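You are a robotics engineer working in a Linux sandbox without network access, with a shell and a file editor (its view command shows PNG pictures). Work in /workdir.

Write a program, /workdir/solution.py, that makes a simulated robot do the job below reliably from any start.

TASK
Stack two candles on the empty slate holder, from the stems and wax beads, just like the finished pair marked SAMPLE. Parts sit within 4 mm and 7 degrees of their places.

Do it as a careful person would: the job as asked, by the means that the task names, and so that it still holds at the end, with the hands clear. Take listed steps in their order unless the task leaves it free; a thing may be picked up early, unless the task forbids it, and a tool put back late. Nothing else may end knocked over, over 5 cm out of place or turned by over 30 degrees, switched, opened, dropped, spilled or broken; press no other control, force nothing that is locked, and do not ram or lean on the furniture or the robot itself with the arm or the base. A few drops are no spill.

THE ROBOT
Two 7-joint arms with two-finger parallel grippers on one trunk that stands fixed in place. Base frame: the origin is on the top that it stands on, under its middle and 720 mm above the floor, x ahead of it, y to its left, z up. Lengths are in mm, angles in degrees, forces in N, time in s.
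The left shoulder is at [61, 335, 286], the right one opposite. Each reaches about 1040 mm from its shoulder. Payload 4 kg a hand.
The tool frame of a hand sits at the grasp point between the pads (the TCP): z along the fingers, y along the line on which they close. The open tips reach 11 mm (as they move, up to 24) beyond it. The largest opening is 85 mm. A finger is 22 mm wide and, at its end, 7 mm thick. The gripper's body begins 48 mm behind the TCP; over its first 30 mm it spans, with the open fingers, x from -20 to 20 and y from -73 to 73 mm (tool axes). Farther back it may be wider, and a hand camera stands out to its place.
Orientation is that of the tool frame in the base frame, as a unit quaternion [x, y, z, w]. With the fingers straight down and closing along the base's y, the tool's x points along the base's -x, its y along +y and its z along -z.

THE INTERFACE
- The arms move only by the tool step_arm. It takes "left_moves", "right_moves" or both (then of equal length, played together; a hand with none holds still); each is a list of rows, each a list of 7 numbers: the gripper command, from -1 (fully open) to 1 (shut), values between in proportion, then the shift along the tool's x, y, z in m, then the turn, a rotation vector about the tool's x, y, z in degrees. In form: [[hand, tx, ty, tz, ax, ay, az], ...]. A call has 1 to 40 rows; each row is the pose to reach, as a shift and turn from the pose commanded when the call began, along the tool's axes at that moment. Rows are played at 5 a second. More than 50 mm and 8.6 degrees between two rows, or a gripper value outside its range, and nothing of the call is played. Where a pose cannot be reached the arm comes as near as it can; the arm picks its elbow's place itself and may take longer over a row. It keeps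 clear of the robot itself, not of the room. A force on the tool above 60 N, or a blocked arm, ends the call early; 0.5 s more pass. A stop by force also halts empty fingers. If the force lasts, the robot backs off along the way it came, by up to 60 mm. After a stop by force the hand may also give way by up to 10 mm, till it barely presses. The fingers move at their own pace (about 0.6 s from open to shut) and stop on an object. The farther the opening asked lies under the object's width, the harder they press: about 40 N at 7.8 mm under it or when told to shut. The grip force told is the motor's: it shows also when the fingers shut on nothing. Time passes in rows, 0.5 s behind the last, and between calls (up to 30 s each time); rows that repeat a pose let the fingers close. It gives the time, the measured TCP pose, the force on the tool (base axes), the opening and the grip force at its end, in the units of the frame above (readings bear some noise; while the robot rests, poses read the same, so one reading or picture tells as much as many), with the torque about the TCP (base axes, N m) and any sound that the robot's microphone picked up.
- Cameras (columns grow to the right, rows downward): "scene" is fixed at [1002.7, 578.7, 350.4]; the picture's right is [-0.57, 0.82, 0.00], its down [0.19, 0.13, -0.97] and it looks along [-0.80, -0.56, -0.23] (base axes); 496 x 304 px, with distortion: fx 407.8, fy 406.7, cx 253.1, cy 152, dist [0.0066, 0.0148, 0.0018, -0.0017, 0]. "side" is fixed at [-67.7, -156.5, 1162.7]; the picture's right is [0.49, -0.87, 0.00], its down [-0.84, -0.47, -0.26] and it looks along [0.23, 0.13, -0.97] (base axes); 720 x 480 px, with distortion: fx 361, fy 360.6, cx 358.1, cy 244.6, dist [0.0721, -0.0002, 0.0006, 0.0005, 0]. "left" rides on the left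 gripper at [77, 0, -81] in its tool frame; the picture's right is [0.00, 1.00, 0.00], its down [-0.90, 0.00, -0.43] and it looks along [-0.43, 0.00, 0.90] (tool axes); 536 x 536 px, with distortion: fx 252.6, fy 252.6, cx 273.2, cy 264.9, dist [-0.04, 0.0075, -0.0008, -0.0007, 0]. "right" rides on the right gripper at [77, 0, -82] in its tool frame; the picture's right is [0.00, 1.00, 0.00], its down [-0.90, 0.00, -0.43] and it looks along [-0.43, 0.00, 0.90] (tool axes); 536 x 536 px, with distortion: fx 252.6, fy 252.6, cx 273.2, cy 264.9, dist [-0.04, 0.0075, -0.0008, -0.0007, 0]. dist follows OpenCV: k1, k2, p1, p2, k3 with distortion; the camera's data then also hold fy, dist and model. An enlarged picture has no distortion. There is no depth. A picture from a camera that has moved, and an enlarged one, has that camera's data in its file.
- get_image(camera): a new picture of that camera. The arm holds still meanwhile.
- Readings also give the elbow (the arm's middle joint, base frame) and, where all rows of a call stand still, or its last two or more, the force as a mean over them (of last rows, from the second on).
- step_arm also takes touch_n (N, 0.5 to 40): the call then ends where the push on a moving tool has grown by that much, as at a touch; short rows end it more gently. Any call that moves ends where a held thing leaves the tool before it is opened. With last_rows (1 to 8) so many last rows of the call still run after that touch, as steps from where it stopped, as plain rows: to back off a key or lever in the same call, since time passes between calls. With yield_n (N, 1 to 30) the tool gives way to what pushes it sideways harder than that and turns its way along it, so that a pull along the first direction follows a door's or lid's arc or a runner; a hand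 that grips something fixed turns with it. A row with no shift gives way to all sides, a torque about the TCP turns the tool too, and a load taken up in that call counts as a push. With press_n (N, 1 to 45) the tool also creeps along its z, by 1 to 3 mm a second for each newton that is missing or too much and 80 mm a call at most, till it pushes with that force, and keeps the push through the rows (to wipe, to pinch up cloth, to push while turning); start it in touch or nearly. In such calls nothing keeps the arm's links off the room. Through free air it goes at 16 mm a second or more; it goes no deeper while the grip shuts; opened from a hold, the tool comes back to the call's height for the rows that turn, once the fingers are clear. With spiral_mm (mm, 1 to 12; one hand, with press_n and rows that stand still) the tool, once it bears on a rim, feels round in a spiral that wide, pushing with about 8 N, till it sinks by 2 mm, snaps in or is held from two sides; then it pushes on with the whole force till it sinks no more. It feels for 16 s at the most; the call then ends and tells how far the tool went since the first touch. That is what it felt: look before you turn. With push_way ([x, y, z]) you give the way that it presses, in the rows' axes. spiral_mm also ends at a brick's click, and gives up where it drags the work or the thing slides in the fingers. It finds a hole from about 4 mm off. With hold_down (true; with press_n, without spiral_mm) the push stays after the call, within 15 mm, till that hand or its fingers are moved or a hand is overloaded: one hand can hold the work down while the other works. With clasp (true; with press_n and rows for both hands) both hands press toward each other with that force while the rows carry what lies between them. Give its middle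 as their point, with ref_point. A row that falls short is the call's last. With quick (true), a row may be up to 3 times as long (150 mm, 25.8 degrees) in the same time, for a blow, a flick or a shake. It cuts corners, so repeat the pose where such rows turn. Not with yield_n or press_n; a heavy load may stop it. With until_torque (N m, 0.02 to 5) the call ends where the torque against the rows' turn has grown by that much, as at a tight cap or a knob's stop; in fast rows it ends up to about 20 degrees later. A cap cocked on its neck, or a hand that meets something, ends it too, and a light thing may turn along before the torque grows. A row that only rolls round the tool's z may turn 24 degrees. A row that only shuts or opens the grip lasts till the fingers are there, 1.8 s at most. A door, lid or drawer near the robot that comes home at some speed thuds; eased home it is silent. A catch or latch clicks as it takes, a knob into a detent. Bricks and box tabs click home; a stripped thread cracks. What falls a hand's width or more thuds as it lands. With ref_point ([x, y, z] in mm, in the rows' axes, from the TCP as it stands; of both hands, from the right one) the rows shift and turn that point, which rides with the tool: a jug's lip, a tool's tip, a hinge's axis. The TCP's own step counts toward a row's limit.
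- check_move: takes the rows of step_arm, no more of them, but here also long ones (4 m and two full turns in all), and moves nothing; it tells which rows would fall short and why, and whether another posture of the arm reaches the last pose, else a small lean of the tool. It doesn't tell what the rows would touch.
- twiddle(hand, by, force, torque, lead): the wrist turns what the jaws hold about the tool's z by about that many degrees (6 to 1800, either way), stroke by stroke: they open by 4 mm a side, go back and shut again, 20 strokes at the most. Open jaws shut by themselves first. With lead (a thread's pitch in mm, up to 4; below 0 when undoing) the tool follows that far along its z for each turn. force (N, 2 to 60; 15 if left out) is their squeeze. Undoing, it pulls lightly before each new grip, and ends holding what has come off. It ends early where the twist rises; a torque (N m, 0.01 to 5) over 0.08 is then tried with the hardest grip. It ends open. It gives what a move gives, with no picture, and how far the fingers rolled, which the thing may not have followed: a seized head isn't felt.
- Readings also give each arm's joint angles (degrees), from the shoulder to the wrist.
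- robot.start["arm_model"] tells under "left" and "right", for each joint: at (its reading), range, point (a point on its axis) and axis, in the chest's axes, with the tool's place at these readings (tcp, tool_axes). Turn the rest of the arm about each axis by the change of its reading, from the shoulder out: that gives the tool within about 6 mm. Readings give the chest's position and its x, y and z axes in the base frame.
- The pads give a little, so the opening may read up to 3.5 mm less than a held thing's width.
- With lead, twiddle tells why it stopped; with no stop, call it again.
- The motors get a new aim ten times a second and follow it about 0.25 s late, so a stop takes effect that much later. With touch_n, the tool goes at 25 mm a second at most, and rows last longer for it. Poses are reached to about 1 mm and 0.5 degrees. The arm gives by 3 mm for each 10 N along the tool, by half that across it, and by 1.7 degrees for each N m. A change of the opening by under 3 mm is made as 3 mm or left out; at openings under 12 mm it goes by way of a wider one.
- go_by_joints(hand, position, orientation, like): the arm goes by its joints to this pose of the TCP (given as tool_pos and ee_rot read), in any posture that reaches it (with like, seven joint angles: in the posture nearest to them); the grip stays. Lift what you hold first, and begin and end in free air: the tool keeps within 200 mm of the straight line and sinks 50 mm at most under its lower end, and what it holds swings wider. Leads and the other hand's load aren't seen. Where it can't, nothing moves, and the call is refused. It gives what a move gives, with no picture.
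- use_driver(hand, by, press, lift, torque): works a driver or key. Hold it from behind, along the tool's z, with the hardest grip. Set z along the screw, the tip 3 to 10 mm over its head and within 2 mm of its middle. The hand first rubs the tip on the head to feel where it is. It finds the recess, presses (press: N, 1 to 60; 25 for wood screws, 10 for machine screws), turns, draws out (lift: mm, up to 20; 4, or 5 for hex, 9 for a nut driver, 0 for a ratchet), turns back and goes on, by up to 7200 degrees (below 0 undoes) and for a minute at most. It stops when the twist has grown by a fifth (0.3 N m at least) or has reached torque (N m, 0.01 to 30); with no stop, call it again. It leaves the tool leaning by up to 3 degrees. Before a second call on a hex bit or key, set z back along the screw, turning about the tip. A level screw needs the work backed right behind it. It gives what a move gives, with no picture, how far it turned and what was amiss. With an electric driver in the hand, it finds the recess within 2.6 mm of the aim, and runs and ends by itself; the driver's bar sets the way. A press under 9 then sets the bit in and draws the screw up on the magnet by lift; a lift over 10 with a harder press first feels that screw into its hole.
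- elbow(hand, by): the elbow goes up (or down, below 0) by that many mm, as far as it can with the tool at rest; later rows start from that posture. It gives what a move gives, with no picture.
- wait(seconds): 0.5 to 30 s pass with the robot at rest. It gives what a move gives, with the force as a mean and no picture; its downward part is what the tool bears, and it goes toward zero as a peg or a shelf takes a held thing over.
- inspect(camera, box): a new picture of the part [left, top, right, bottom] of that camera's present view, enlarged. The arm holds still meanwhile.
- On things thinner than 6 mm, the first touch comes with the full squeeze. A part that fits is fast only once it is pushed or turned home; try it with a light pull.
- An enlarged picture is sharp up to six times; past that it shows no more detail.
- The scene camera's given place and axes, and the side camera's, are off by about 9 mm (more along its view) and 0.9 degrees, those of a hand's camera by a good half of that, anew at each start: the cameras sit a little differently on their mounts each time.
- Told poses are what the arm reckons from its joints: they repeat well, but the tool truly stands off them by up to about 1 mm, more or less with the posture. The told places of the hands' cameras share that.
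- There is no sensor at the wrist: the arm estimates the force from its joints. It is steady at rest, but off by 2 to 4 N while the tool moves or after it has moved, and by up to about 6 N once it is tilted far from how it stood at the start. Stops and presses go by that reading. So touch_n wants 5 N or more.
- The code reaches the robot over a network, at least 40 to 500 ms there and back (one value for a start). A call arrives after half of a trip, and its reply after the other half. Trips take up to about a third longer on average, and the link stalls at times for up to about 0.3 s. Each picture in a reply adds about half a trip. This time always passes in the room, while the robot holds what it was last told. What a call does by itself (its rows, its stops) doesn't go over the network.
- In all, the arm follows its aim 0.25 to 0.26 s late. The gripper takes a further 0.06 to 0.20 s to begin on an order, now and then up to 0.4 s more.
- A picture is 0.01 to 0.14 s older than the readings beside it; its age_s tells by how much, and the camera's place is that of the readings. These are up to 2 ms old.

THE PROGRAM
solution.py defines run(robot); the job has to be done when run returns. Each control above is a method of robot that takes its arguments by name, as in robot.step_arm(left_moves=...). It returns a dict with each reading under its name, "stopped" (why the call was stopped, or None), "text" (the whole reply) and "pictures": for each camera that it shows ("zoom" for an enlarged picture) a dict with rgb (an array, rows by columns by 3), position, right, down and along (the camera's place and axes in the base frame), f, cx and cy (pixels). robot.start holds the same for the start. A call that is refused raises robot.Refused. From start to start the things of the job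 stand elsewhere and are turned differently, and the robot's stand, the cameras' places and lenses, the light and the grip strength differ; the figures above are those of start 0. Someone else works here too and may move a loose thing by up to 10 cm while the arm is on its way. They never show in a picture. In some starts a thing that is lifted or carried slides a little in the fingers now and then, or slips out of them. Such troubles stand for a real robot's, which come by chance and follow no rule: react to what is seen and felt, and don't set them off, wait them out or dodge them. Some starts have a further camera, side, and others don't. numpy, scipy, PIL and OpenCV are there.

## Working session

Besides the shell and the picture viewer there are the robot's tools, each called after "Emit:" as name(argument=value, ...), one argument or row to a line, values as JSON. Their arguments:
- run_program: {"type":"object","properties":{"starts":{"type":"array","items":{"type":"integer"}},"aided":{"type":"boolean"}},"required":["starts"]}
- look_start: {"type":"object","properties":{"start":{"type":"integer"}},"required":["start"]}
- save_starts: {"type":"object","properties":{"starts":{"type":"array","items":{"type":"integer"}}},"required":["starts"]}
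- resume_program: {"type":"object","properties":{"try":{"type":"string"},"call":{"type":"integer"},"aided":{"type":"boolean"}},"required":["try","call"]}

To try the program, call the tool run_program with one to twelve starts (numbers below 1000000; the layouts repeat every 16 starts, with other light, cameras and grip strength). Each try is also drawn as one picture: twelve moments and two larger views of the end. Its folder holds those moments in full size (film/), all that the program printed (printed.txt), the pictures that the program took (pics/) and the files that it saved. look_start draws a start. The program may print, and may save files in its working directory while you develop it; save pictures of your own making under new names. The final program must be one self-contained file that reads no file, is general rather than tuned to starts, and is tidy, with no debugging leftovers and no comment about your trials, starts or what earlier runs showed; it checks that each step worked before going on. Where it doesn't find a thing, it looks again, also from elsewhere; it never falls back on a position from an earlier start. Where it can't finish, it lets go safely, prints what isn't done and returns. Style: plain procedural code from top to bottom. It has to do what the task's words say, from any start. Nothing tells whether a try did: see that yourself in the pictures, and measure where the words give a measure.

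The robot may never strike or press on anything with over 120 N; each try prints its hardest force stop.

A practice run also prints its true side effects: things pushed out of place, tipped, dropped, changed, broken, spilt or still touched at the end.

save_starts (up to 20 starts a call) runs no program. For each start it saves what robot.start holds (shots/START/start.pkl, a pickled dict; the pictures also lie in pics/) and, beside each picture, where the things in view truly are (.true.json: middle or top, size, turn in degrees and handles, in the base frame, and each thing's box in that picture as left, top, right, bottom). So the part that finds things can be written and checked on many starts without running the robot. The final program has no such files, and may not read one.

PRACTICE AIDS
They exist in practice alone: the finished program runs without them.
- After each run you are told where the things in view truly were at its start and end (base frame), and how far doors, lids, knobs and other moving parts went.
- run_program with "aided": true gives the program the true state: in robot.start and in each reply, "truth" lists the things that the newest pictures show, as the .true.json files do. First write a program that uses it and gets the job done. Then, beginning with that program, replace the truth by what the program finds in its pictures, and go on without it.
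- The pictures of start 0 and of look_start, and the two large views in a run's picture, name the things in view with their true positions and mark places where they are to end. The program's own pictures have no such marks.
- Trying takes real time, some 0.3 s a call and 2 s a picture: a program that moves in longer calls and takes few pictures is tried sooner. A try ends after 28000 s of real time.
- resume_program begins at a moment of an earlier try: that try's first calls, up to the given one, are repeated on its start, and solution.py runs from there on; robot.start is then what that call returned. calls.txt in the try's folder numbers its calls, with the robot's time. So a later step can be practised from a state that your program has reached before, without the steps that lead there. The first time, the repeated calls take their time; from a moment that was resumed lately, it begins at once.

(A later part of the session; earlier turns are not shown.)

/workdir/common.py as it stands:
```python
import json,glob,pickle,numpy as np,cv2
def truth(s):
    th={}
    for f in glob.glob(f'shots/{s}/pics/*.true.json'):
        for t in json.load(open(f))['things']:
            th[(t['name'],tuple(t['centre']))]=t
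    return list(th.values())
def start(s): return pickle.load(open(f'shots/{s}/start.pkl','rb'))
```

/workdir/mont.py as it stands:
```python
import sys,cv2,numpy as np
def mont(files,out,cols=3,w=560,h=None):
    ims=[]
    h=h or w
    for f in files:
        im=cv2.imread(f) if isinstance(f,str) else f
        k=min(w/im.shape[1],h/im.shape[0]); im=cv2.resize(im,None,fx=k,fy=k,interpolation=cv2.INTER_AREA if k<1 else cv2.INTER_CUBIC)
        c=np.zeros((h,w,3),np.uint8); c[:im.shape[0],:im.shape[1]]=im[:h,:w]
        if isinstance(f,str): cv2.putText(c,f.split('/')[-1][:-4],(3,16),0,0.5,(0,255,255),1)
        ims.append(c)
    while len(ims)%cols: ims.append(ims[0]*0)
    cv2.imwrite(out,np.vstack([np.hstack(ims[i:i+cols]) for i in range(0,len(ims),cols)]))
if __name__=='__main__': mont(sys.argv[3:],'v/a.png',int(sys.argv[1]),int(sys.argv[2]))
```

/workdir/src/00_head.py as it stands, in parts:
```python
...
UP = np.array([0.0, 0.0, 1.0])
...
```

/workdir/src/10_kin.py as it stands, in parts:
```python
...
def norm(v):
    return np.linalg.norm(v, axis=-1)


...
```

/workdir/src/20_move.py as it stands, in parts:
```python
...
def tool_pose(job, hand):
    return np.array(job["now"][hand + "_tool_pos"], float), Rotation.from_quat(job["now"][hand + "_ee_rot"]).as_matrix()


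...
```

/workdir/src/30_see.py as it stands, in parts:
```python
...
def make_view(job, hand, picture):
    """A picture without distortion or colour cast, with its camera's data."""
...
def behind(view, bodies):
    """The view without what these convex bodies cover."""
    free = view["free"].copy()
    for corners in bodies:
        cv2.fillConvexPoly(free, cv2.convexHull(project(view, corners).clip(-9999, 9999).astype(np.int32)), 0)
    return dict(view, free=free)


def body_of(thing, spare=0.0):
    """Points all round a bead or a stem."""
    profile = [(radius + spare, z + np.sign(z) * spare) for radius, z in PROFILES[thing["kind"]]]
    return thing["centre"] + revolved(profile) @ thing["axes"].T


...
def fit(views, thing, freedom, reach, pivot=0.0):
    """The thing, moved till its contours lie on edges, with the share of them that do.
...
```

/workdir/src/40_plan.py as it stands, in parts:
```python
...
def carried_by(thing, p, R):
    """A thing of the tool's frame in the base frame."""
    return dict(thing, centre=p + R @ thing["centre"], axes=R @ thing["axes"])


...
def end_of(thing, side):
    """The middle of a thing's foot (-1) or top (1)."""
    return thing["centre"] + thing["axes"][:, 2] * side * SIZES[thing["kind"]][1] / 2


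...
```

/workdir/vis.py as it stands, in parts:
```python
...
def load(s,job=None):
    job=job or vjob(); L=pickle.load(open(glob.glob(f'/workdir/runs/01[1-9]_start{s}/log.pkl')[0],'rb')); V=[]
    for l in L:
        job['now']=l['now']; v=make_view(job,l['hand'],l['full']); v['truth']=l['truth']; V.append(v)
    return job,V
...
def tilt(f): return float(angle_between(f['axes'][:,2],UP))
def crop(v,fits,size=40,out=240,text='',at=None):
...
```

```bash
        unclear = [candle["place"] for candle in job["sample"] if candle["weakest"] < 0.1]
        if turned is None or not (doubts or unclear or not job["sample"]):
            break
        aims += [([*place, 90], 330, heading + turned / 3, 52) for place in unclear for heading in (130, 190)]
        if not job["sample"] or any(place is None for place in doubts):
            aims += sweep_aims(turned)
        views += [view for aim in aims for view in look_at(job, *aim)]
    if not (job["sample"] and job["holder"]) or min(candle["weakest"] for candle in job["sample"]) < 0.03:
        return False
    one, two = (candle["place"] for candle in job["sample"])
    line = [*(one + two) / 2, heading_of(two - one)]
    job["fixtures"] = [[*line, *SLATE, 4, 0, SLATE_TOP], [*line, SOCKET_X, 0, 38, 0, CANDLE_TOP + 3]]
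    clutter, job["bare"] = spot_clutter(views, FRAME_BLOCKS + obstacles(job) + ground(job)[1:])
    job["fixtures"] += clutter
    candles = job["sample"][::1 if job["holder"]["axes"][:2, 0] @ (two - one) > 0 else -1]
    job["orders"] = [candle["order"] for candle in candles]
    return True
E
cat > src/60_work.py <<'E'


# ---------------------------------------------------------------- keeping track of things

def loose_names(job):
    taken = sum(job["holder"]["stacks"], []) + [held["name"] for held in job["held"].values() if held]
    return [name for name in (*STEMS, *KINDS) if name not in taken]


def at_rest(job, view, bead):
    """The bead, moved along the line of sight to where it rests on the table or a board, if that is close."""
    boards = gap_to_blocks(np.append(bead["centre"][:2], [0, 0])[None], ground(job)[1:]) < 0
    lowest = body_of(bead)[:, 2].min() - BOARD_TOP * (boards and not 5 < tilt_of(bead) < 50)
    way = bead["centre"] - view["eye"]
    return dict(bead, centre=bead["centre"] - way * lowest / way[2]) if abs(lowest) < 4 else bead


def refit_slab(job, view, slab):
    """A board or the holder where a view shows it; None if that is not where it was, nor near there."""
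    found = fit([view], slab, [6, 6, 0.5, 0, 0, 2], 4)
    if trusted(found) and found["outer"] > 0.62:
        return dict(found, centre=found["centre"] * [1, 1, 0])
    more = {key: slab[key] for key in ("stacks", "blocks") if key in slab}
    fits = [one for one in spot_slabs(job, [view], slab["kind"], 2, **more) if norm(one["centre"] - slab["centre"]) < 125]
    for one in fits:
        if one["axes"][:, 0] @ slab["axes"][:, 0] < 0:
            one["axes"] = turn(UP, 180.0) @ one["axes"]
    found = max(filter(trusted, fits + [found]), key=grade, default=None)
    return found and dict(found, centre=found["centre"] * [1, 1, 0])


def refresh(job, view):
    """Brings the places of all things up to date with a view, and gives the names of those that it shows."""
    names = set()
    for slab in job["boards"] + [job["holder"]]:
        found = shown([view], slab) and refit_slab(job, view, slab)
        if found:
            if slab["kind"] == "board" and norm(found["centre"] - slab["centre"]) > 6:
                for name, thing in job["things"].items():
                    if gap_to_blocks(np.append(thing["centre"][:2], [0, 0])[None], [slab_block(slab, BOARD, BOARD_TOP)]) < 0:
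                        job["things"][name] = carried_by(seen_from(thing, slab["centre"], slab["axes"]), found["centre"], found["axes"])
            slab.update(found)
            names.add(slab["name"])
    for name in [name for name in loose_names(job) if name in KINDS and name not in job["fallen"]]:
        known = job["things"].get(name)
        found = known and shown([view], known) and best_fit([view], [known], [6, 6, 1.5, 2, 2, 0], 3)
        if not found:
            found = spot_bead(job, view, name)
            if found and known and not 10 < norm(found["centre"] - known["centre"]) < 125:
                found = known if norm(found["centre"] - known["centre"]) <= 10 else None
        if found:
            job["things"][name] = at_rest(job, view, found)
            names.add(name)
    return names


def measure_loose(job, view, name):
    """A loose part as an enlarged picture shows it, or None."""
    thing = job["things"][name]
    zoom = take_zoom(job, view, body_of(thing, 8))
    if thing["kind"] == "stem":
        return best_fit([view, zoom], [thing], [6, 6, 0.5, 1.5, 1.5, 0], 4, -STEM_LENGTH / 2)
    upright = dict(thing, axes=np.eye(3))
    found = best_fit([zoom], [thing, upright] + leanings(upright, 14, 6), [8, 8, 3, 8, 8, 0], 3)
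    return found and at_rest(job, zoom, found)


def measure_held(job, hand, zoom):
    """The part in the hand as an enlarged picture shows it, or None."""
    held, (p, R) = job["held"][hand], tool_pose(job, hand)
    guess = carried_by(held, p, R)
    pivot = (p - guess["centre"]) @ guess["axes"][:, 2]
    slid = [dict(guess, centre=guess["centre"] + R @ shift) for shift in ([0, 0, 7], [7, 0, 0], [-7, 0, 0])]
    swung = leanings(guess, 5 if held["kind"] == "stem" else 14, 6, pivot)
    return best_fit([zoom], [guess] + slid + swung, [4, 4, 2.5, 4, 4, 0], 3, pivot)


def measure_stem(job, views, k):
    """The stem on a socket, leaning as the views show it, or None."""
    stem, pivot = candle_parts(job["holder"], k)[0], -STEM_LENGTH / 2
    guesses = [stem] + leanings(stem, 2.2, 6, pivot) + leanings(stem, 4.5, 10, pivot)
    return best_fit(views, guesses, [1, 1, 0.3, 3, 3, 0], 3, pivot)


def find_again(job, name):
    """Looks for a part round its last place and then all over the table; tells whether it was found."""
    last = job["fallen"].pop(name) if name in job["fallen"] else job["lost"].pop(name, None)
    aims = [] if last is None else [(last * [1, 1, 0], 370, heading, 14) for heading in (0, 120, 240)]
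    views = []
    for aim in aims + sweep_aims(0) + sweep_aims(120):
        for view in look_at(job, *aim):
            views.append(view)
            refresh(job, view)
        if name in STEMS:
            taken = [job["things"][one]["centre"] for one in STEMS if one in job["things"]] + list(sockets_of(job["holder"]))
            for stem in spot_stems(views):
                if all(norm((stem["centre"] - place)[:2]) > 30 for place in taken):
                    job["things"][name] = dict(stem, name=name)
        if name in job["things"]:
            return True
    return False


# ---------------------------------------------------------------- taking and seating parts

def pick_up(job, plan):
    """Measures a part from above, takes it and lifts it; tells whether the hand holds it."""
    hand, name = plan["hand"], plan["held"]["name"]
    set_opening(job, hand, plan["opening"])
    if not arrive(job, hand, plan):
        return False
    view = take_view(job, hand)
    refresh(job, view)
    if norm(job["things"][name]["centre"] - carried_by(plan["held"], plan["end"], plan["R"])["centre"]) > 12:
        trace(name, "has moved")
        return False
    found = measure_loose(job, view, name)
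    trace(name, hand, plan["lean"], "room %.2f" % plan["room"], "measured", found)
    if found is None:
        job["lost"][name] = job["things"].pop(name)["centre"]
        return False
    job["things"][name], planned = found, plan
    plan = plan_grasp(job, hand, name, plan["lean"], plan["R"])
    if plan is None or plan["room"] < planned["room"] - 0.45:
        return False
    glide(job, hand, [(plan["end"] + UP * 55, 8)], plan["R"])
    glide(job, hand, [(plan["end"] + UP * 10, 9), (plan["end"], 2.5)], plan["R"], touch_n=TOUCH)
    p, R = tool_pose(job, hand)
    trace("   down", p - plan["end"], job["now"]["stopped"])
    if norm(p - plan["end"]) < 3.5:
        set_opening(job, hand, 0)
        if abs(opening_of(job, hand) - 2 * SIZES[found["kind"]][0] + 0.5) < 3:
            held = seen_from(job["things"].pop(name), p, R)
            job["held"][hand] = dict(held, centre=held["centre"] * [1, 0, 1], hidden=0)
            job["origin"] = found
        else:
            set_opening(job, hand, plan["opening"])
    glide(job, hand, [(p + UP * 30, 5), (p + UP * 75, 12)])
    trace("   held", opening_of(job, hand))
    return not lost_hold(job, hand)


def let_go(job, hand):
    held, job["held"][hand] = job["held"][hand], None
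    set_opening(job, hand, 2 * SIZES[held["kind"]][0] + (20 if held["kind"] == "stem" else 12))


def lower_onto(job, hand, entry, seat, drop):
    """Lowers the held part, upright, through the entry down to its seat; gives how far its foot stays above that."""
    held, (_, R) = job["held"][hand], tool_pose(job, hand)
    R = Rotation.align_vectors([UP], [R @ held["axes"][:, 2]])[0].as_matrix() @ R
    foot, goal = R @ end_of(held, -1), end_of(seat, -1)
    if held["kind"] == "stem":
        ways = [(entry - UP * 6, 1.5), (goal - UP * 3, 2)]
    else:
        centred = np.append(goal[:2], entry[2] - 30)
        ways = [(entry - UP * 21, 2.2), (centred, 3), (goal + UP * min(drop + 6, centred[2] - goal[2]), 12), (goal + UP * drop, 2)]
    if glide(job, hand, [(entry + UP * 8 - foot, 9)], R) and not lost_hold(job, hand):
        glide(job, hand, [(place - foot, step) for place, step in ways], R, touch_n=TOUCH)
    above = (tool_pose(job, hand)[0] + foot - goal)[2]
    if drop + 4 < above < entry[2] - goal[2] - (8 if held["kind"] == "stem" else 24) and not lost_hold(job, hand):
        glide(job, hand, [(goal + UP * drop - foot, 3)], R, touch_n=TOUCH + 3)
        above = (tool_pose(job, hand)[0] + foot - goal)[2]
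    return above


def seat_part(job, hand, k):
    """Puts the held stem into a socket or the held bead over its stem, and lets go; tells whether it did."""
    names, plan = job["holder"]["stacks"][k], None
    for _ in range(7):
        held = job["held"][hand]
        plan = plan or plan_seating(job, hand, held, k)
        there = plan and arrive(job, hand, plan)
        if lost_hold(job, hand) or not plan:
            return False
        if not there:
            plan = None
            continue
        view, (p, R), socket = take_view(job, hand), tool_pose(job, hand), sockets_of(job["holder"])[k]
        cover = [body_of(carried_by(held, p, R), 2)]
        names_shown = refresh(job, behind(view, cover))
        if "holder" not in names_shown and not find_holder(job, hand) or norm(sockets_of(job["holder"])[k] - socket) > 5:
            trace("   holder has moved", names_shown)
            plan = None
            continue
        seat, entry = seated(job["holder"], k, names + [held["name"]]), sockets_of(job["holder"])[k]
        around = ring(STEM_PLAY + 6, CANDLE_TOP - SOCKET_TOP if names else 0)[:, :3]
        zoom = take_zoom(job, view, np.vstack([body_of(carried_by(held, p, R), 6), entry + around]))
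        found = measure_held(job, hand, zoom)
        if found:
            job["held"][hand], cover = seen_from(found, p, R), [body_of(found, 1)]
        stem = names and measure_stem(job, [behind(view, cover), behind(zoom, cover)], k)
        trace("   in hand", found, "stem", stem, "socket", entry, "drop", plan["drop"])
        if not found or (names and not stem) or tilt_of(found) > 12:
            plan = None
            continue
        entry = end_of(stem, 1) if names else entry
        above = lower_onto(job, hand, entry, seat, plan["drop"])
        trace("   lowered", above, job["now"]["stopped"])
        home = not lost_hold(job, hand) and above < max(plan["drop"] + 4, CANDLE_TOP - end_of(seat, -1)[2] - 35 if names else 0)
        if home:
            let_go(job, hand)
        clear = plan["start"] + UP * (0 if names or not home else 30)
        glide(job, hand, [(np.append(tool_pose(job, hand)[0][:2], clear[2]), 11), (clear, 14)])
        if home or job["held"][hand] is None:
            return check_seat(job, hand, k, seat)
    return False


def find_holder(job, hand):
    """Looks for the holder round its last place; tells whether it was found."""
    for heading in (0, 120, 240):
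        for view in look_at(job, job["holder"]["centre"], 420, heading, 14, [hand]):
            if "holder" in refresh(job, view):
                return True
    return False


def check_seat(job, hand, k, seat):
    """Looks whether a part sits where it was let go, and enters it on its socket if so, else as fallen."""
    name, stack = seat["name"], job["holder"]["stacks"][k]
    job["fallen"].pop(name, None)
    stack.append(name)
    for heading in (None, 0, 120, 240):
        for view in [take_view(job, hand)] if heading is None else look_at(job, seat["centre"], 280, heading, 40, [hand]):
            refresh(job, view)
            if name in STEMS:
                found = measure_stem(job, [view], k)
            else:
                found = fit([view], candle_parts(job["holder"], k)[-1], [5, 5, 2, 2, 2, 0], 5)
                found = found if found["outer"] > 0.45 and found["colour"] > 0.3 and norm(found["centre"] - seat["centre"]) < 12 else None
            trace("   check", found)
            if found:
                return True
    job["fallen"][stack.pop()] = seat["centre"] * [1, 1, 0]
    return False


def free_spots(job):
    """Places on the bare table with room all round, the roomiest near the holder first."""
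    cells = np.concatenate([GRID, np.zeros(GRID.shape[:2] + (2,))], 2)[:, :, None]
    free = job["bare"] & ON_TABLE & (gap_to_blocks(cells, FRAME_BLOCKS + obstacles(job) + ground(job)[1:]) > 0)
    room = cv2.distanceTransform(free.astype(np.uint8), cv2.DIST_L2, 3) * CELL
    worth = (room > 42) * (np.minimum(room, 70) + 100 - norm(GRID - job["holder"]["centre"][:2]) / 12)
    return [place for place, _ in peaks(worth, 10, 0, 90)]


def plan_setting_down(job, hand, held, posture=None):
    """The best way to stand a held bead on the bare table, or a held stem back in its block; or None."""
    height = SIZES[held["kind"]][1]
    places = [job["origin"]["centre"]] if held["kind"] == "stem" else [np.append(spot, height / 2 + 0.5) for spot in free_spots(job)]
    plans = []
    for rank, place in enumerate(places):
        plan = plan_placing(job, hand, held, place, 70, 0, posture=posture)
        plans += [dict(plan, worth=plan["worth"] - rank / 10)] if plan else []
        if plan and plan["room"] > 0.8:
            break
    return max(plans, key=lambda plan: plan["worth"], default=None)


def set_down(job, hand):
    """Puts what the hand holds down gently, where there is room for it if that can be reached."""
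    plan = plan_setting_down(job, hand, job["held"][hand])
    if plan:
        arrive(job, hand, plan)
    if not lost_hold(job, hand):
        held, (p, R) = job["held"][hand], tool_pose(job, hand)
        height = body_of(carried_by(held, p, R))[:, 2].min()
        glide(job, hand, [(p - UP * max(height - 10, 0), 10), (p - UP * height, 2)], touch_n=TOUCH)
        job["things"][held["name"]] = carried_by(held, *tool_pose(job, hand))
        let_go(job, hand)
        glide(job, hand, [(p, 10)])


def plan_clearing(job, name):
    """A grasp from which a bead that cannot be seated directly can be set down in the open, or None."""
    grasps = [plan_grasp(job, hand, name, lean) for lean in (0, 15, -15, 32, -30, 52) for hand in HANDS]
    for grasp in sorted(filter(None, grasps), key=lambda grasp: -grasp["worth"]):
        placing = plan_setting_down(job, grasp["hand"], grasp["held"], grasp["posture"])
        if placing and linked(job, grasp, placing):
            return grasp
    return None


# ---------------------------------------------------------------- the job

def next_parts(job):
    """What may be seated next, as (name, socket): the stems first, then each candle's beads from the bottom up."""
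    stacks = job["holder"]["stacks"]
    stems = [(name, k) for name in STEMS for k in (0, 1) if not stacks[k] and name in loose_names(job)]
    return stems + [(order[len(stack) - 1], k) for k, (stack, order) in enumerate(zip(stacks, job["orders"])) if 0 < len(stack) <= len(order)]


def add_part(job):
    """One try at seating the next part; tells whether there is any use in going on."""
    wanted = [(name, k) for name, k in next_parts(job) if name in job["things"] or find_again(job, name)]
    for name, k in wanted:
        grasp = plan_transfer(job, name, k)
        if grasp:
            if pick_up(job, grasp) and not seat_part(job, grasp["hand"], k) and job["held"][grasp["hand"]]:
                set_down(job, grasp["hand"])
            return True
    for name, _ in wanted:
        grasp = name in KINDS and plan_clearing(job, name)
        if grasp:
            if pick_up(job, grasp):
                set_down(job, grasp["hand"])
            return True
    return False


def new_job(robot):
    start = robot.start
    job = dict(robot=robot, now=start, random=np.random.default_rng(0), things={}, lost={}, fallen={}, boards=[], sample=[],
               holder=None, orders=[], fixtures=[[0, 0, 0, 2000, 2000, 0, 0, CANDLE_TOP + 3]],
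               arms={}, mounts={}, mount_error={}, gain={}, grip={}, held={})
    for hand in HANDS:
        picture, (p, R) = start["pictures"][hand], tool_pose(job, hand)
        job["mounts"][hand] = (picture["position"] - p) @ R, R.T @ np.column_stack([picture[key] for key in ("right", "down", "along")])
        job["arms"][hand], job["mount_error"][hand], job["gain"][hand] = read_arm(start, hand), np.zeros(6), np.ones(3)
        job["grip"][hand], job["held"][hand] = -1.0, None
    return job


def run(robot):
    job = new_job(robot)
    if survey(job):
        print("The sample shows, from the bottom up:", job["orders"])
        for _ in range(40):
            if not next_parts(job) or not add_part(job):
                break
        left = loose_names(job)
        print("Not done, these parts are not seated: " + ", ".join(left) if left else "Both candles are stacked.")
    else:
        print("Not done: the sample could not be read or the empty holder was not found.")
    for hand in HANDS:
        park(job, hand)
E
cat > devhooks.py <<'E'


# ---- development hooks (not part of the final program)
import pickle, time, copy
_LOG = None
def _fmt(a):
    if isinstance(a, dict) and "centre" in a:
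        t = [x for x in _TRUTH if x["name"].startswith("wax stem" if a["kind"] == "stem" else a["name"])]
        t = min(t, key=lambda x: norm(np.array(x["centre"]) - a["centre"])) if t else None
        return "<%s t%.1f%s %s>" % (np.round(a["centre"], 1).tolist(), tilt_of(a), " err%s t%d" % (np.round(a["centre"] - t["centre"], 1).tolist(), t["tilt"]) if t else "",
                                     "/".join("%.2f" % a[k] for k in ("seen", "outer", "inner", "colour") if k in a))
    if isinstance(a, np.ndarray): return str(np.round(a, 1).tolist())
    if isinstance(a, float): return "%.1f" % a
    return str(a)[:110]
_TRUTH = []; _N = [0, 0, 0.0]
def trace(*a): print("[%d|%d|%.0f]" % tuple(_N), *map(_fmt, a), flush=True)
_call = call
def call(job, name, **arguments):
    global _LOG, _TRUTH
    _N[0] += 1
    reply = _call(job, name, **arguments)
    _N[2] = job["now"]["time_s"]
    if name in ("get_image", "inspect"):
        _LOG = _LOG or open("log.pkl", "wb")
        pic = dict(reply["pictures"]["zoom" if name == "inspect" else arguments["camera"]]); pic["rgb"] = cv2.imencode(".png", np.asarray(pic["rgb"]))[1]
        _TRUTH = reply.get("truth") or (_TRUTH if name == "inspect" else [])
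        state = {k: v for k, v in job.items() if k not in ("robot", "bare")}; state["now"] = {k: v for k, v in job["now"].items() if k not in ("pictures", "truth")}
        pickle.dump(dict(name=name, hand=arguments["camera"], pic=pic, truth=_TRUTH, job=state, call=_N[0]), _LOG); _LOG.flush(); _N[1] += 1
    return reply
E
cat > build.sh <<'E'
#!/bin/bash
cd /workdir; cat src/*.py devhooks.py "$@" > solution.py; python -c "import ast;ast.parse(open('solution.py').read())"; wc -l solution.py
E
chmod +x build.sh; ./build.sh
cat > feas.py <<'E'
exec(open('/workdir/vis.py').read())
ORDER=[['blue','pink','yellow','green','red'],['purple','orange','white','teal','brown']]
class Rob: pass
def world(s):
    r=Rob(); r.start=start(s); job=new_job(r); T=truth(s); job['fixtures']=[[-80,130,60,58,0,60,0,165]]; job['bare']=ON_TABLE&(GRID@[.707,.707]<430)&(GRID@[.707,.707]>-520)
    for t in T:
        n=t['name']; c=np.array(t['centre'],float)
        if n=='slate holder': job['holder']=new_thing('holder','holder',c,0,turn(UP,t['yaw']),stacks=[[],[]])
        elif n=='wax stem':
            job['things'][STEMS[int(c[0]>0)]]=new_thing(STEMS[int(c[0]>0)],'stem',c,79,hidden=24)
            if c[0]<0: job['boards'].append(new_thing('board','board',c+[88,28,0],0,turn(UP,45.),blocks=[new_thing('b','b',[-82,42.4],0)]))
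        elif n=='right bead board': job['boards'].append(new_thing('board','board',c,0,turn(UP,t['yaw']),blocks=[new_thing('b','b',[82,42.4],0)]))
    for t in T:
        n=t['name']; c=np.array(t['centre'],float)
        if n.endswith('wax bead'):
            a=UP.copy()
            if t['tilt']>1:
                b=min(job['boards'],key=lambda b:norm(c-b['centre'])); l=b['axes'].T@(c-b['centre']); e=abs(l[:2])-[117.5,77.5]; o=np.zeros(3); k=e.argmax(); o[k]=np.sign(l[k])
                a=unit(UP+b['axes']@o*np.tan(np.radians(t['tilt'])))
            job['things'][n.split()[0]]=new_thing(n.split()[0],KINDS[n.split()[0]],c,c[2],frame_of(a))
    job['orders']=ORDER[::1 if job['holder']['axes'][:2,0]@[.5,.85]>0 else -1]
    job['now']=dict(job['now'])
    for h in HANDS: job['now'][h+'_joint angles']=parked(job,h)
    return job
if __name__=='__main__':
  for s in map(int,sys.argv[1:]):
    job=world(s); t0=time.time(); out=''
    while next_parts(job):
        for i,(n,k) in enumerate(next_parts(job)):
            g=plan_transfer(job,n,k)
            if g: break
        else: out+=' STUCK %s'%next_parts(job); break
        pl=plan_seating(job,g['hand'],g['held'],k,g['posture'])
        out+=' %s%s:%s%d'%('!'*i,n[:3],g['hand'][0],g['lean'])+('(%.1f,%.1f)'%(g['room'],pl['room']) if min(g['room'],pl['room'])<0.7 else '')+('d%d'%pl['drop'] if pl['drop'] else '')
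        job['holder']['stacks'][k].append(n); job['things'].pop(n); job['now'][g['hand']+'_joint angles']=pl['posture']; job['now'][other(g['hand'])+'_joint angles']=parked(job,other(g['hand']))
    print(s,out,'t',round(time.time()-t0))
E
export OMP_NUM_THREADS=1 OPENBLAS_NUM_THREADS=1; (python feas.py 0 1 2 3 4 5 6 7 > /tmp/a.txt 2>&1 & python feas.py 8 9 10 11 12 13 14 15 > /tmp/b.txt 2>&1; wait); cat /tmp/a.txt /tmp/b.txt
```

```text
1578 solution.py
0  fir:l20 sec:l20 pur:l32 ora:l32 whi:l32 tea:l32 bro:l32 blu:l32 pin:l32 yel:l32 gre:l32 red:r42 t 8
1  fir:l20 sec:l20 blu:r32 pin:l32 yel:l32 gre:l32 red:l32 pur:l32 ora:l32 whi:l32 tea:l32 bro:l32 t 7
2  fir:l20 sec:l20 blu:l32 pin:l32 yel:l32 gre:l32 red:r42 pur:r42 ora:r32 whi:r32 tea:l32 bro:l32 t 8
3  fir:l20 sec:l20 blu:l32 pin:r42 yel:r32 gre:r32 red:l32 pur:l42 ora:l32 whi:l32 tea:l32 bro:l32 t 8
4  fir:l20 sec:l20 blu:l32 pin:l32 yel:l25 gre:l32 red:l32 pur:r32 ora:r32 whi:r32 tea:l32 bro:l32 t 8
5  fir:l20 sec:l20 blu:l32 pin:r32 yel:l32 gre:l32 red:l32 pur:l32 ora:l32 whi:l32 tea:l32 bro:l32 t 7
6  fir:l20 sec:l20 blu:r32 pin:l32 yel:l32 gre:l32 red:l32 pur:r42 ora:r32 whi:r32 tea:l32 bro:l32 t 8
7  fir:l20 sec:l20 blu:r32 pin:l32 yel:l32 gre:r32 red:l32 pur:r42 ora:r32 whi:r32 tea:l32 bro:l32 t 7
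8  fir:l20 sec:l20 pur:l32 ora:l32 whi:l32 tea:l32 bro:r32 blu:l32 pin:l32 yel:l32 gre:l32 red:l32 t 8
9  fir:l20 sec:l20 pur:r32 ora:r32 whi:r32 tea:l32 bro:l32 blu:l32 pin:l32 yel:l32 gre:l32 red:l32 t 8
10  fir:l20 sec:l20 blu:l32 pin:l32 yel:l32 gre:l32 red:r42 pur:l32 ora:l32 whi:l32 tea:l32 bro:l32 t 8
11  fir:l20 sec:l20 pur:l32 ora:r32 whi:r32 tea:l32 bro:l32 blu:l32 pin:l42 yel:l32 gre:l32 red:r52(0.7,1.0) t 7
12  fir:l20 sec:r20 pur:l32 ora:l32 whi:l32 tea:r32 bro:r32 blu:l32 pin:r32 yel:l32 gre:r32 red:l32 t 7
13  fir:l20 sec:l20 blu:l32 pin:l32 yel:l32 gre:l32 red:l32 pur:l32 ora:l32 whi:l32 tea:l32 bro:l32 t 7
14  fir:r20 sec:r20 blu:l32 pin:r32 yel:l32 gre:r32 red:r32 pur:l32 ora:l32 whi:l32 tea:l32 bro:l32 t 6
15  fir:l20 sec:l20 blu:l32 pin:l32 yel:l32 gre:l32 red:l32 pur:l32 ora:r32 whi:r32 tea:l32 bro:l32 t 8
```

```bash
cd /workdir && wc -l src/*
```

```text
   74 src/00_head.py
  169 src/10_kin.py
  100 src/20_move.py
  100 src/25_go.py
  210 src/30_see.py
  180 src/35_find.py
   56 src/36_sample.py
  223 src/40_plan.py
  100 src/50_survey.py
  337 src/60_work.py
 1549 total
```

Emit:
run_program(
  starts=[4],
  aided=true,
)

```text
start 4: the program ran to its end; ended at 2409 s after 775 calls; force stops 0; side effects: none; picture: runs/012_start4/film.png
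truly, at the start (base frame, mm): slate holder middle [184.0, -42.0, 17.0], turned 46.0 degrees; wax stem middle [-109.0, -233.0, 79.0], turned 135.0 degrees; wax stem middle [368.0, 248.0, 79.0], turned 133.0 degrees; blue wax bead middle [476.0, 237.0, 8.0], turned 23.0 degrees; pink wax bead middle [-13.0, -229.0, 20.0], turned 178.0 degrees; yellow wax bead middle [33.0, -97.0, 16.0], turned 141.0 degrees; green wax bead middle [278.0, 279.0, 11.0], turned 68.0 degrees; red wax bead middle [-72.0, -318.0, 19.0], turned 118.0 degrees; purple wax bead middle [94.0, -211.0, 14.0], turned 129.0 degrees; orange wax bead middle [210.0, 147.0, 17.0], turned -100.0 degrees; white wax bead middle [319.0, 31.0, 13.0], turned -65.0 degrees; teal wax bead middle [-190.0, -205.0, 14.0], turned -34.0 degrees; brown wax bead middle [406.0, 289.0, 15.0], turned -32.0 degrees; right bead board middle [337.0, 161.0, 15.0], turned 43.0 degrees
truly, at the end (base frame, mm): slate holder middle [185.0, -43.0, 17.0], turned 46.0 degrees; wax stem middle [-18.0, -194.0, 11.0], turned -78.0 degrees; wax stem middle [145.0, -85.0, 89.0], turned 88.0 degrees; blue wax bead middle [203.0, -74.0, 24.0], turned -101.0 degrees; pink wax bead middle [-13.0, -229.0, 20.0], turned 178.0 degrees; yellow wax bead middle [33.0, -97.0, 16.0], turned 141.0 degrees; green wax bead middle [278.0, 279.0, 11.0], turned 68.0 degrees; red wax bead middle [-72.0, -318.0, 19.0], turned 118.0 degrees; purple wax bead middle [94.0, -211.0, 14.0], turned 129.0 degrees; orange wax bead middle [210.0, 147.0, 17.0], turned -100.0 degrees; white wax bead middle [319.0, 31.0, 13.0], turned -65.0 degrees; teal wax bead middle [-190.0, -205.0, 14.0], turned -34.0 degrees; brown wax bead middle [406.0, 289.0, 15.0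], turned -32.0 degrees
The sample shows, from the bottom up: [['blue', 'pink', 'yellow', 'green', 'red'], ['purple', 'orange', 'white', 'teal', 'brown']]
[44|13|153] first stem right 20 room 1.00 measured <[-109.3, -232.4, 78.9] t0.4 err[-0.3, 0.6, -0.1] t0 1.00/0.92/0.42/1.00>
[46|13|158]    down [-0.0, 0.3, -0.1] None
[48|13|163]    held 9.4
[57|16|187]    in hand <[111.8, -43.6, 259.5] t4.5 err[-2.2, -0.6, -1.5] t4 0.40/0.76/0.31/0.99> stem [] socket [143.5, -84.2, 34.0] drop 0.0
[59|16|196]    lowered 33.3 stopped in row 3 (right hand): the force on the tool changed by as much as was asked; the commanded pose now l
[69|19|234]    in hand None stem [] socket [144.2, -85.4, 34.0] drop 0.0
[95|21|289] first stem left 20 room 1.00 measured None
[119|25|353] first stem left 20 room 1.00 measured None
[180|39|551] first stem right 20 room 1.00 measured None
[404|88|1242] second stem left 20 room 1.00 measured <[367.9, 248.7, 79.4] t0.4 err[-0.1, 0.7, 0.4] t0 1.00/0.97/0.50/1.00>
[406|88|1247]    down [0.3, -0.0, -0.0] None
[408|88|1252]    held 9.4
[412|90|1255]    in hand <[163.6, -79.2, 126.8] t2.0 err[-1.4, -0.2, -2.2] t0 0.41/0.82/0.38/1.00> stem [] socket [145.6, -85.3, 34.0] drop 0.0
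[414|90|1262]    lowered -1.2 None
[417|91|1266]    check <[144.8, -85.6, 89.0] t0.9 err[-0.2, -0.6, -0.0] t0 1.00/0.90/0.90/0.95>
[524|115|1610] blue left 32 room 1.00 measured <[475.8, 236.9, 8.5] t1.2 err[-0.2, -0.1, 0.5] t0 1.00/0.94/0.94/1.00>
[526|115|1616]    down [0.4, -0.5, 0.2] None
[528|115|1620]    held 49.7
[534|116|1633] refused it found no way there; nothing moved [103.0, 12.0, -0.0, 97.0, 25.0, 78.0, -109.0]
[535|116|1633] refused it found no way there; nothing moved [103.0, 12.0, -0.0, 97.0, 25.0, 78.0, -109.0]
[536|116|1633] refused it found no way there; nothing moved [103.0, 12.0, -0.0, 97.0, 25.0, 78.0, -109.0]
[540|118|1643]    in hand <[202.8, -74.8, 302.6] t15.8 err[0.8, -0.8, -1.4] t17 0.76/1.00/0.90/1.00> stem <[145.9, -85.2, 89.1] t1.1 err[0.9, -0.2, 0.1] t0 1.00/0.91/0.91/1.00> socket [145.5, -84.9, 34.0] drop 0.0
[554|122|1700] first stem left 20 room 1.00 measured None
[674|149|2088] blue left 32 room 1.00 measured None
Not done, these parts are not seated: first stem, blue, white, yellow, purple, green, orange, pink, teal, red, brown
```

```bash
cd /workdir && sed -n 40,100p runs/012_start4/calls.txt | cut -c1-200; ls runs/012_start4/pics | head -40; cat > rl.py <<'E'
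exec(open('/workdir/vis.py').read())
def readlog(r,upto=10**9):
    L=[]
    with open(glob.glob(f'/workdir/runs/{r}*/log.pkl')[0],'rb') as f:
        while len(L)<=upto:
            try: L.append(pickle.load(f))
            except EOFError: break
    return L
def rgb(l): return cv2.imdecode(l['pic']['rgb'],1)
def view_of(l): return make_view(l['job'],l['hand'],dict(l['pic'],rgb=rgb(l)))
def show(L,idx,cols=4,w=440):
    ims=[]
    for i in idx:
        im=rgb(L[i])[...,::-1].copy(); cv2.putText(im,'%d call %d'%(i,L[i]['call']),(4,20),0,0.7,(0,255,255),2); ims.append(im)
    mont(ims,'/workdir/v/a.png',cols,w)
if __name__=='__main__' and sys.argv[0].endswith('rl.py'):
    idx=[i for a in sys.argv[2:] for i in (range(int(a.split('-')[0]),int(a.split('-')[1])+1) if '-' in a else [int(a)])]
    show(readlog(sys.argv[1],max(idx)),idx,4 if len(idx)>6 or len(idx)==4 else min(3,len(idx)),400)
E
python rl.py 012_start4 11-22
```

```text
40 124.4 s get_image
41 151.0 s step_arm
42 153.1 s go_by_joints
43 153.2 s get_image
44 153.7 s inspect
45 155.1 s step_arm
46 158.5 s step_arm
47 160.1 s step_arm
48 162.9 s step_arm
49 164.9 s go_by_joints
50 167.4 s go_by_joints
51 170.6 s go_by_joints
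52 170.7 s get_image
53 176.6 s go_by_joints
54 182.0 s go_by_joints
55 187.4 s go_by_joints
56 187.5 s get_image
57 187.9 s inspect
58 195.2 s step_arm
59 196.4 s step_arm
60 200.6 s step_arm
61 206.1 s go_by_joints
62 211.6 s go_by_joints
63 217.0 s go_by_joints
64 217.1 s get_image
65 223.0 s go_by_joints
66 228.4 s go_by_joints
67 233.8 s go_by_joints
68 233.9 s get_image
69 234.5 s inspect
70 238.0 s go_by_joints
71 240.8 s go_by_joints
72 243.5 s go_by_joints
73 245.3 s step_arm
74 246.8 s step_arm
75 247.9 s step_arm
76 250.2 s step_arm
77 252.9 s go_by_joints
78 255.5 s go_by_joints
79 257.9 s go_by_joints
80 260.5 s go_by_joints
81 263.3 s go_by_joints
82 266.1 s go_by_joints
83 268.1 s go_by_joints
84 270.2 s go_by_joints
85 272.2 s go_by_joints
86 274.3 s go_by_joints
87 276.2 s go_by_joints
88 278.2 s go_by_joints
89 280.6 s go_by_joints
90 283.1 s go_by_joints
91 285.2 s go_by_joints
92 287.0 s go_by_joints
93 289.0 s go_by_joints
94 289.1 s get_image
95 289.8 s inspect
96 293.6 s go_by_joints
97 296.6 s go_by_joints
98 299.3 s go_by_joints
99 302.5 s go_by_joints
100 305.7 s go_by_joints
000_left.json
000_left.png
000_right.json
000_right.png
000_scene.json
000_scene.png
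000_side.json
000_side.png
008_left.json
008_left.png
013_left.json
013_left.png
018_left.json
018_left.png
022_left.json
022_left.png
024_left.json
024_left.png
032_right.json
032_right.png
037_right.json
037_right.png
039_right.json
039_right.png
047_right.json
047_right.png
049_right.json
049_right.png
056_right.json
056_right.png
060_right.json
060_right.png
061_zoom.json
061_zoom.png
071_right.json
071_right.png
076_right.json
076_right.png
077_zoom.json
077_zoom.png
```

View /workdir/v/a.png

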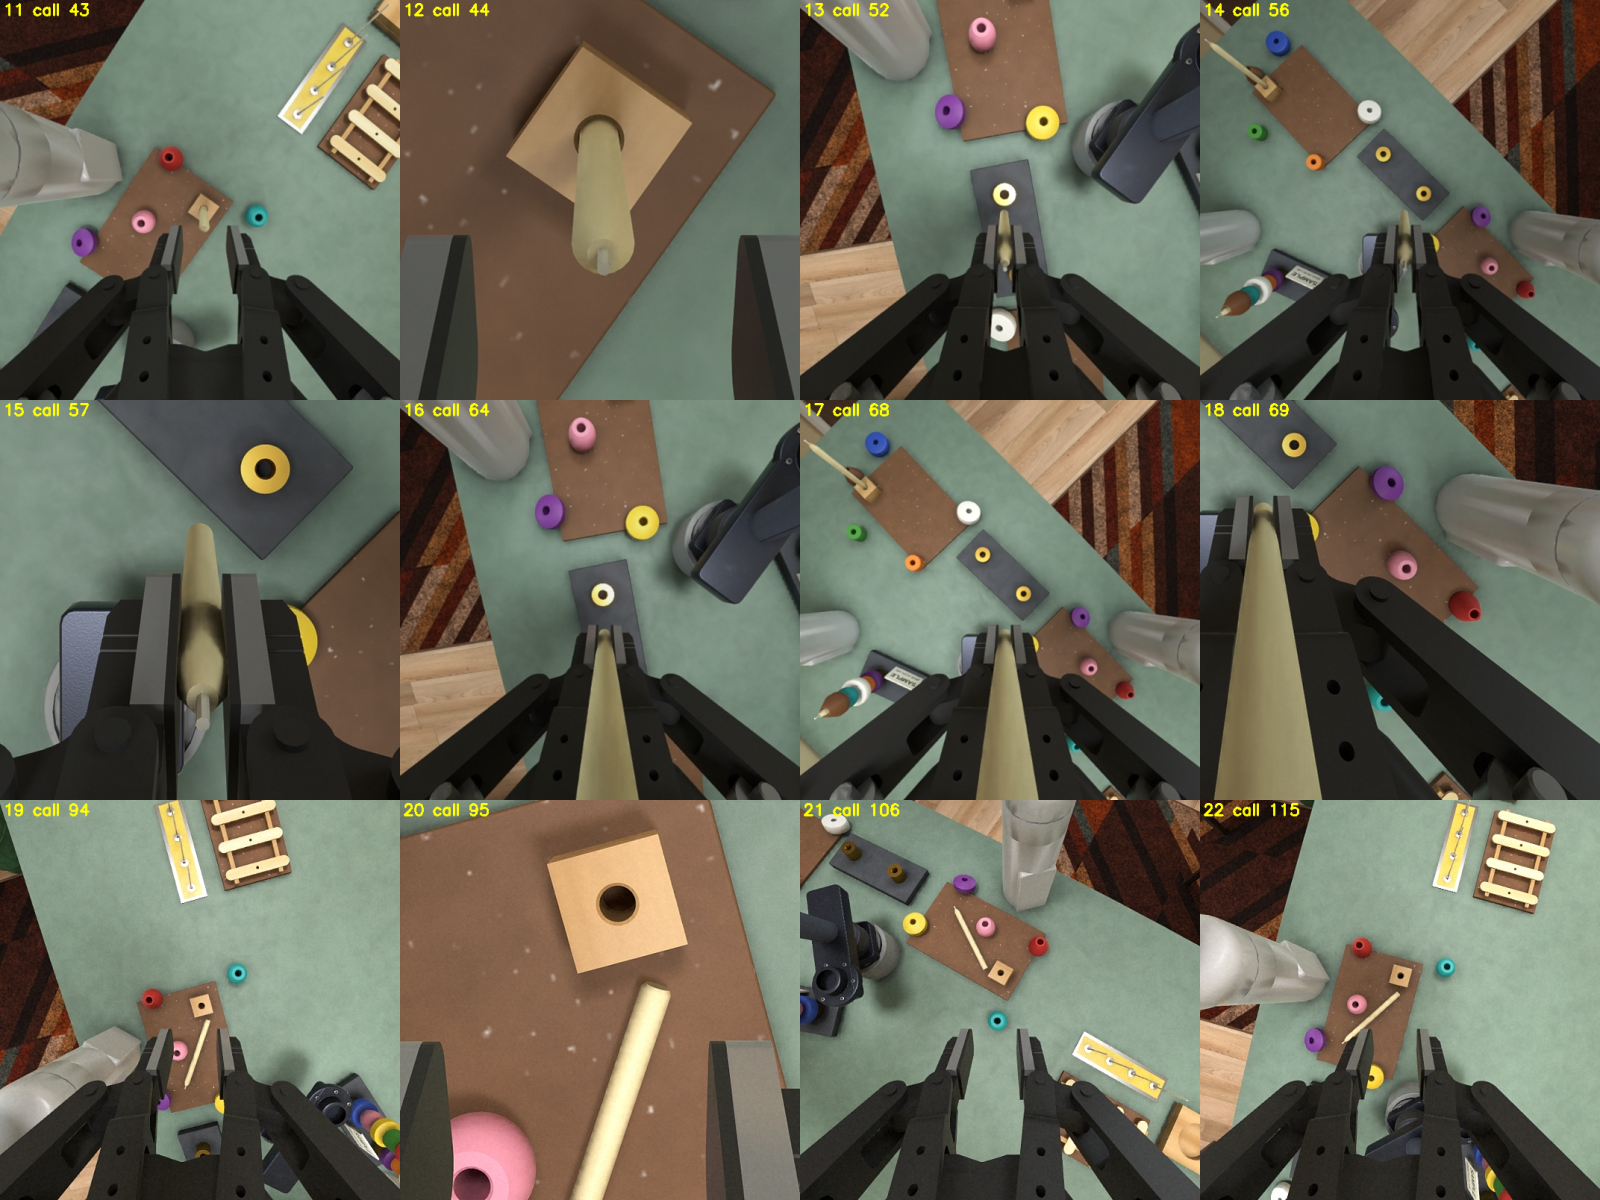

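```bash
cd /workdir && cat > t3.py <<'E'
exec(open('rl.py').read().split("if __name__")[0])
L=readlog('012_start4',91); ims=[]
for i in (13,88,89):
    l=L[i]; job=l['job']; v=view_of(l); hand=l['hand']; p,R=tool_pose(job,hand); held=job['held'][hand]; g=carried_by(held,p,R)
    t=min([t for t in l['truth'] if 'stem' in t['name']],key=lambda t:norm(t['centre']-g['centre'])); print(i,'guess err',g['centre']-t['centre'],tilt(g),t['tilt'])
    pivot=(p-g['centre'])@g['axes'][:,2]
    for vv,fr in ((v,[4,4,2.5,4,4,0]),(dict(v,free=v['free']*0+1),[4,4,2.5,4,4,0]),(dict(v,free=v['free']*0+1),[1.5,1.5,2,2,2,0])):
        f=fit([vv],g,fr,3,pivot); print('   ',f['centre']-t['centre'],round(tilt(f),1),'foot',end_of(f,-1)-end_of(g,-1),[round(float(f[k]),2) for k in('seen','outer','inner','colour')])
        if i==89: ims.append(crop(vv,f,size=35,out=520,at=p-UP*10))
    if i!=89:
        f=fit([behind(v,[body_of(g,2)])],job['holder'],[6,6,.5,0,0,2],4); print('holder',f['centre'],[round(float(f[k]),2) for k in('seen','outer','inner','colour')])
mont(ims,'v/a.png',3,520)
E
python t3.py
```

```text
13 guess err [1.   0.52 0.01] 0.18478934786178652 0
    [1.12 0.52 0.04] 0.2 foot [0.03 0.24 0.03] [0.24, 0.49, 0.49, 0.96]
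    [ 0.92  0.66 -0.88] 0.3 foot [ 0.12  0.22 -0.9 ] [1.0, 0.73, 0.73, 0.97]
    [ 0.88  0.63 -0.72] 0.4 foot [ 0.1   0.21 -0.73] [1.0, 0.73, 0.73, 0.97]
holder [184.08 -41.93   0.16] [0.54, 0.98, 1.0, 0.82]
88 guess err [ 0.82  0.37 -0.73] 0.29353828946124577 0
    [ 0.79 -0.8  -0.65] 0.5 foot [-0.03 -0.89  0.08] [0.37, 0.73, 0.73, 1.0]
    [ 0.72 -0.75  0.05] 0.3 foot [-0.11 -1.01  0.79] [1.0, 0.88, 0.88, 1.0]
    [ 0.83 -0.73 -0.23] 0.3 foot [-0.05 -1.    0.5 ] [1.0, 0.88, 0.88, 1.0]
holder [185.56 -43.24   0.12] [0.59, 1.0, 0.98, 0.88]
89 guess err [-0.18  0.37 -0.73] 0.29353828946124577 0
    [ 0.12 -0.28 -1.15] 0.7 foot [ 0.66 -0.22 -0.41] [0.38, 0.73, 0.08, 1.0]
    [ 1.16 -0.17 -1.65] 0.5 foot [ 0.77 -0.23 -0.92] [1.0, 0.78, 0.5, 1.0]
    [ 0.46 -0.2   0.25] 0.4 foot [ 0.42 -0.32  0.99] [1.0, 0.81, 0.46, 0.99]
```

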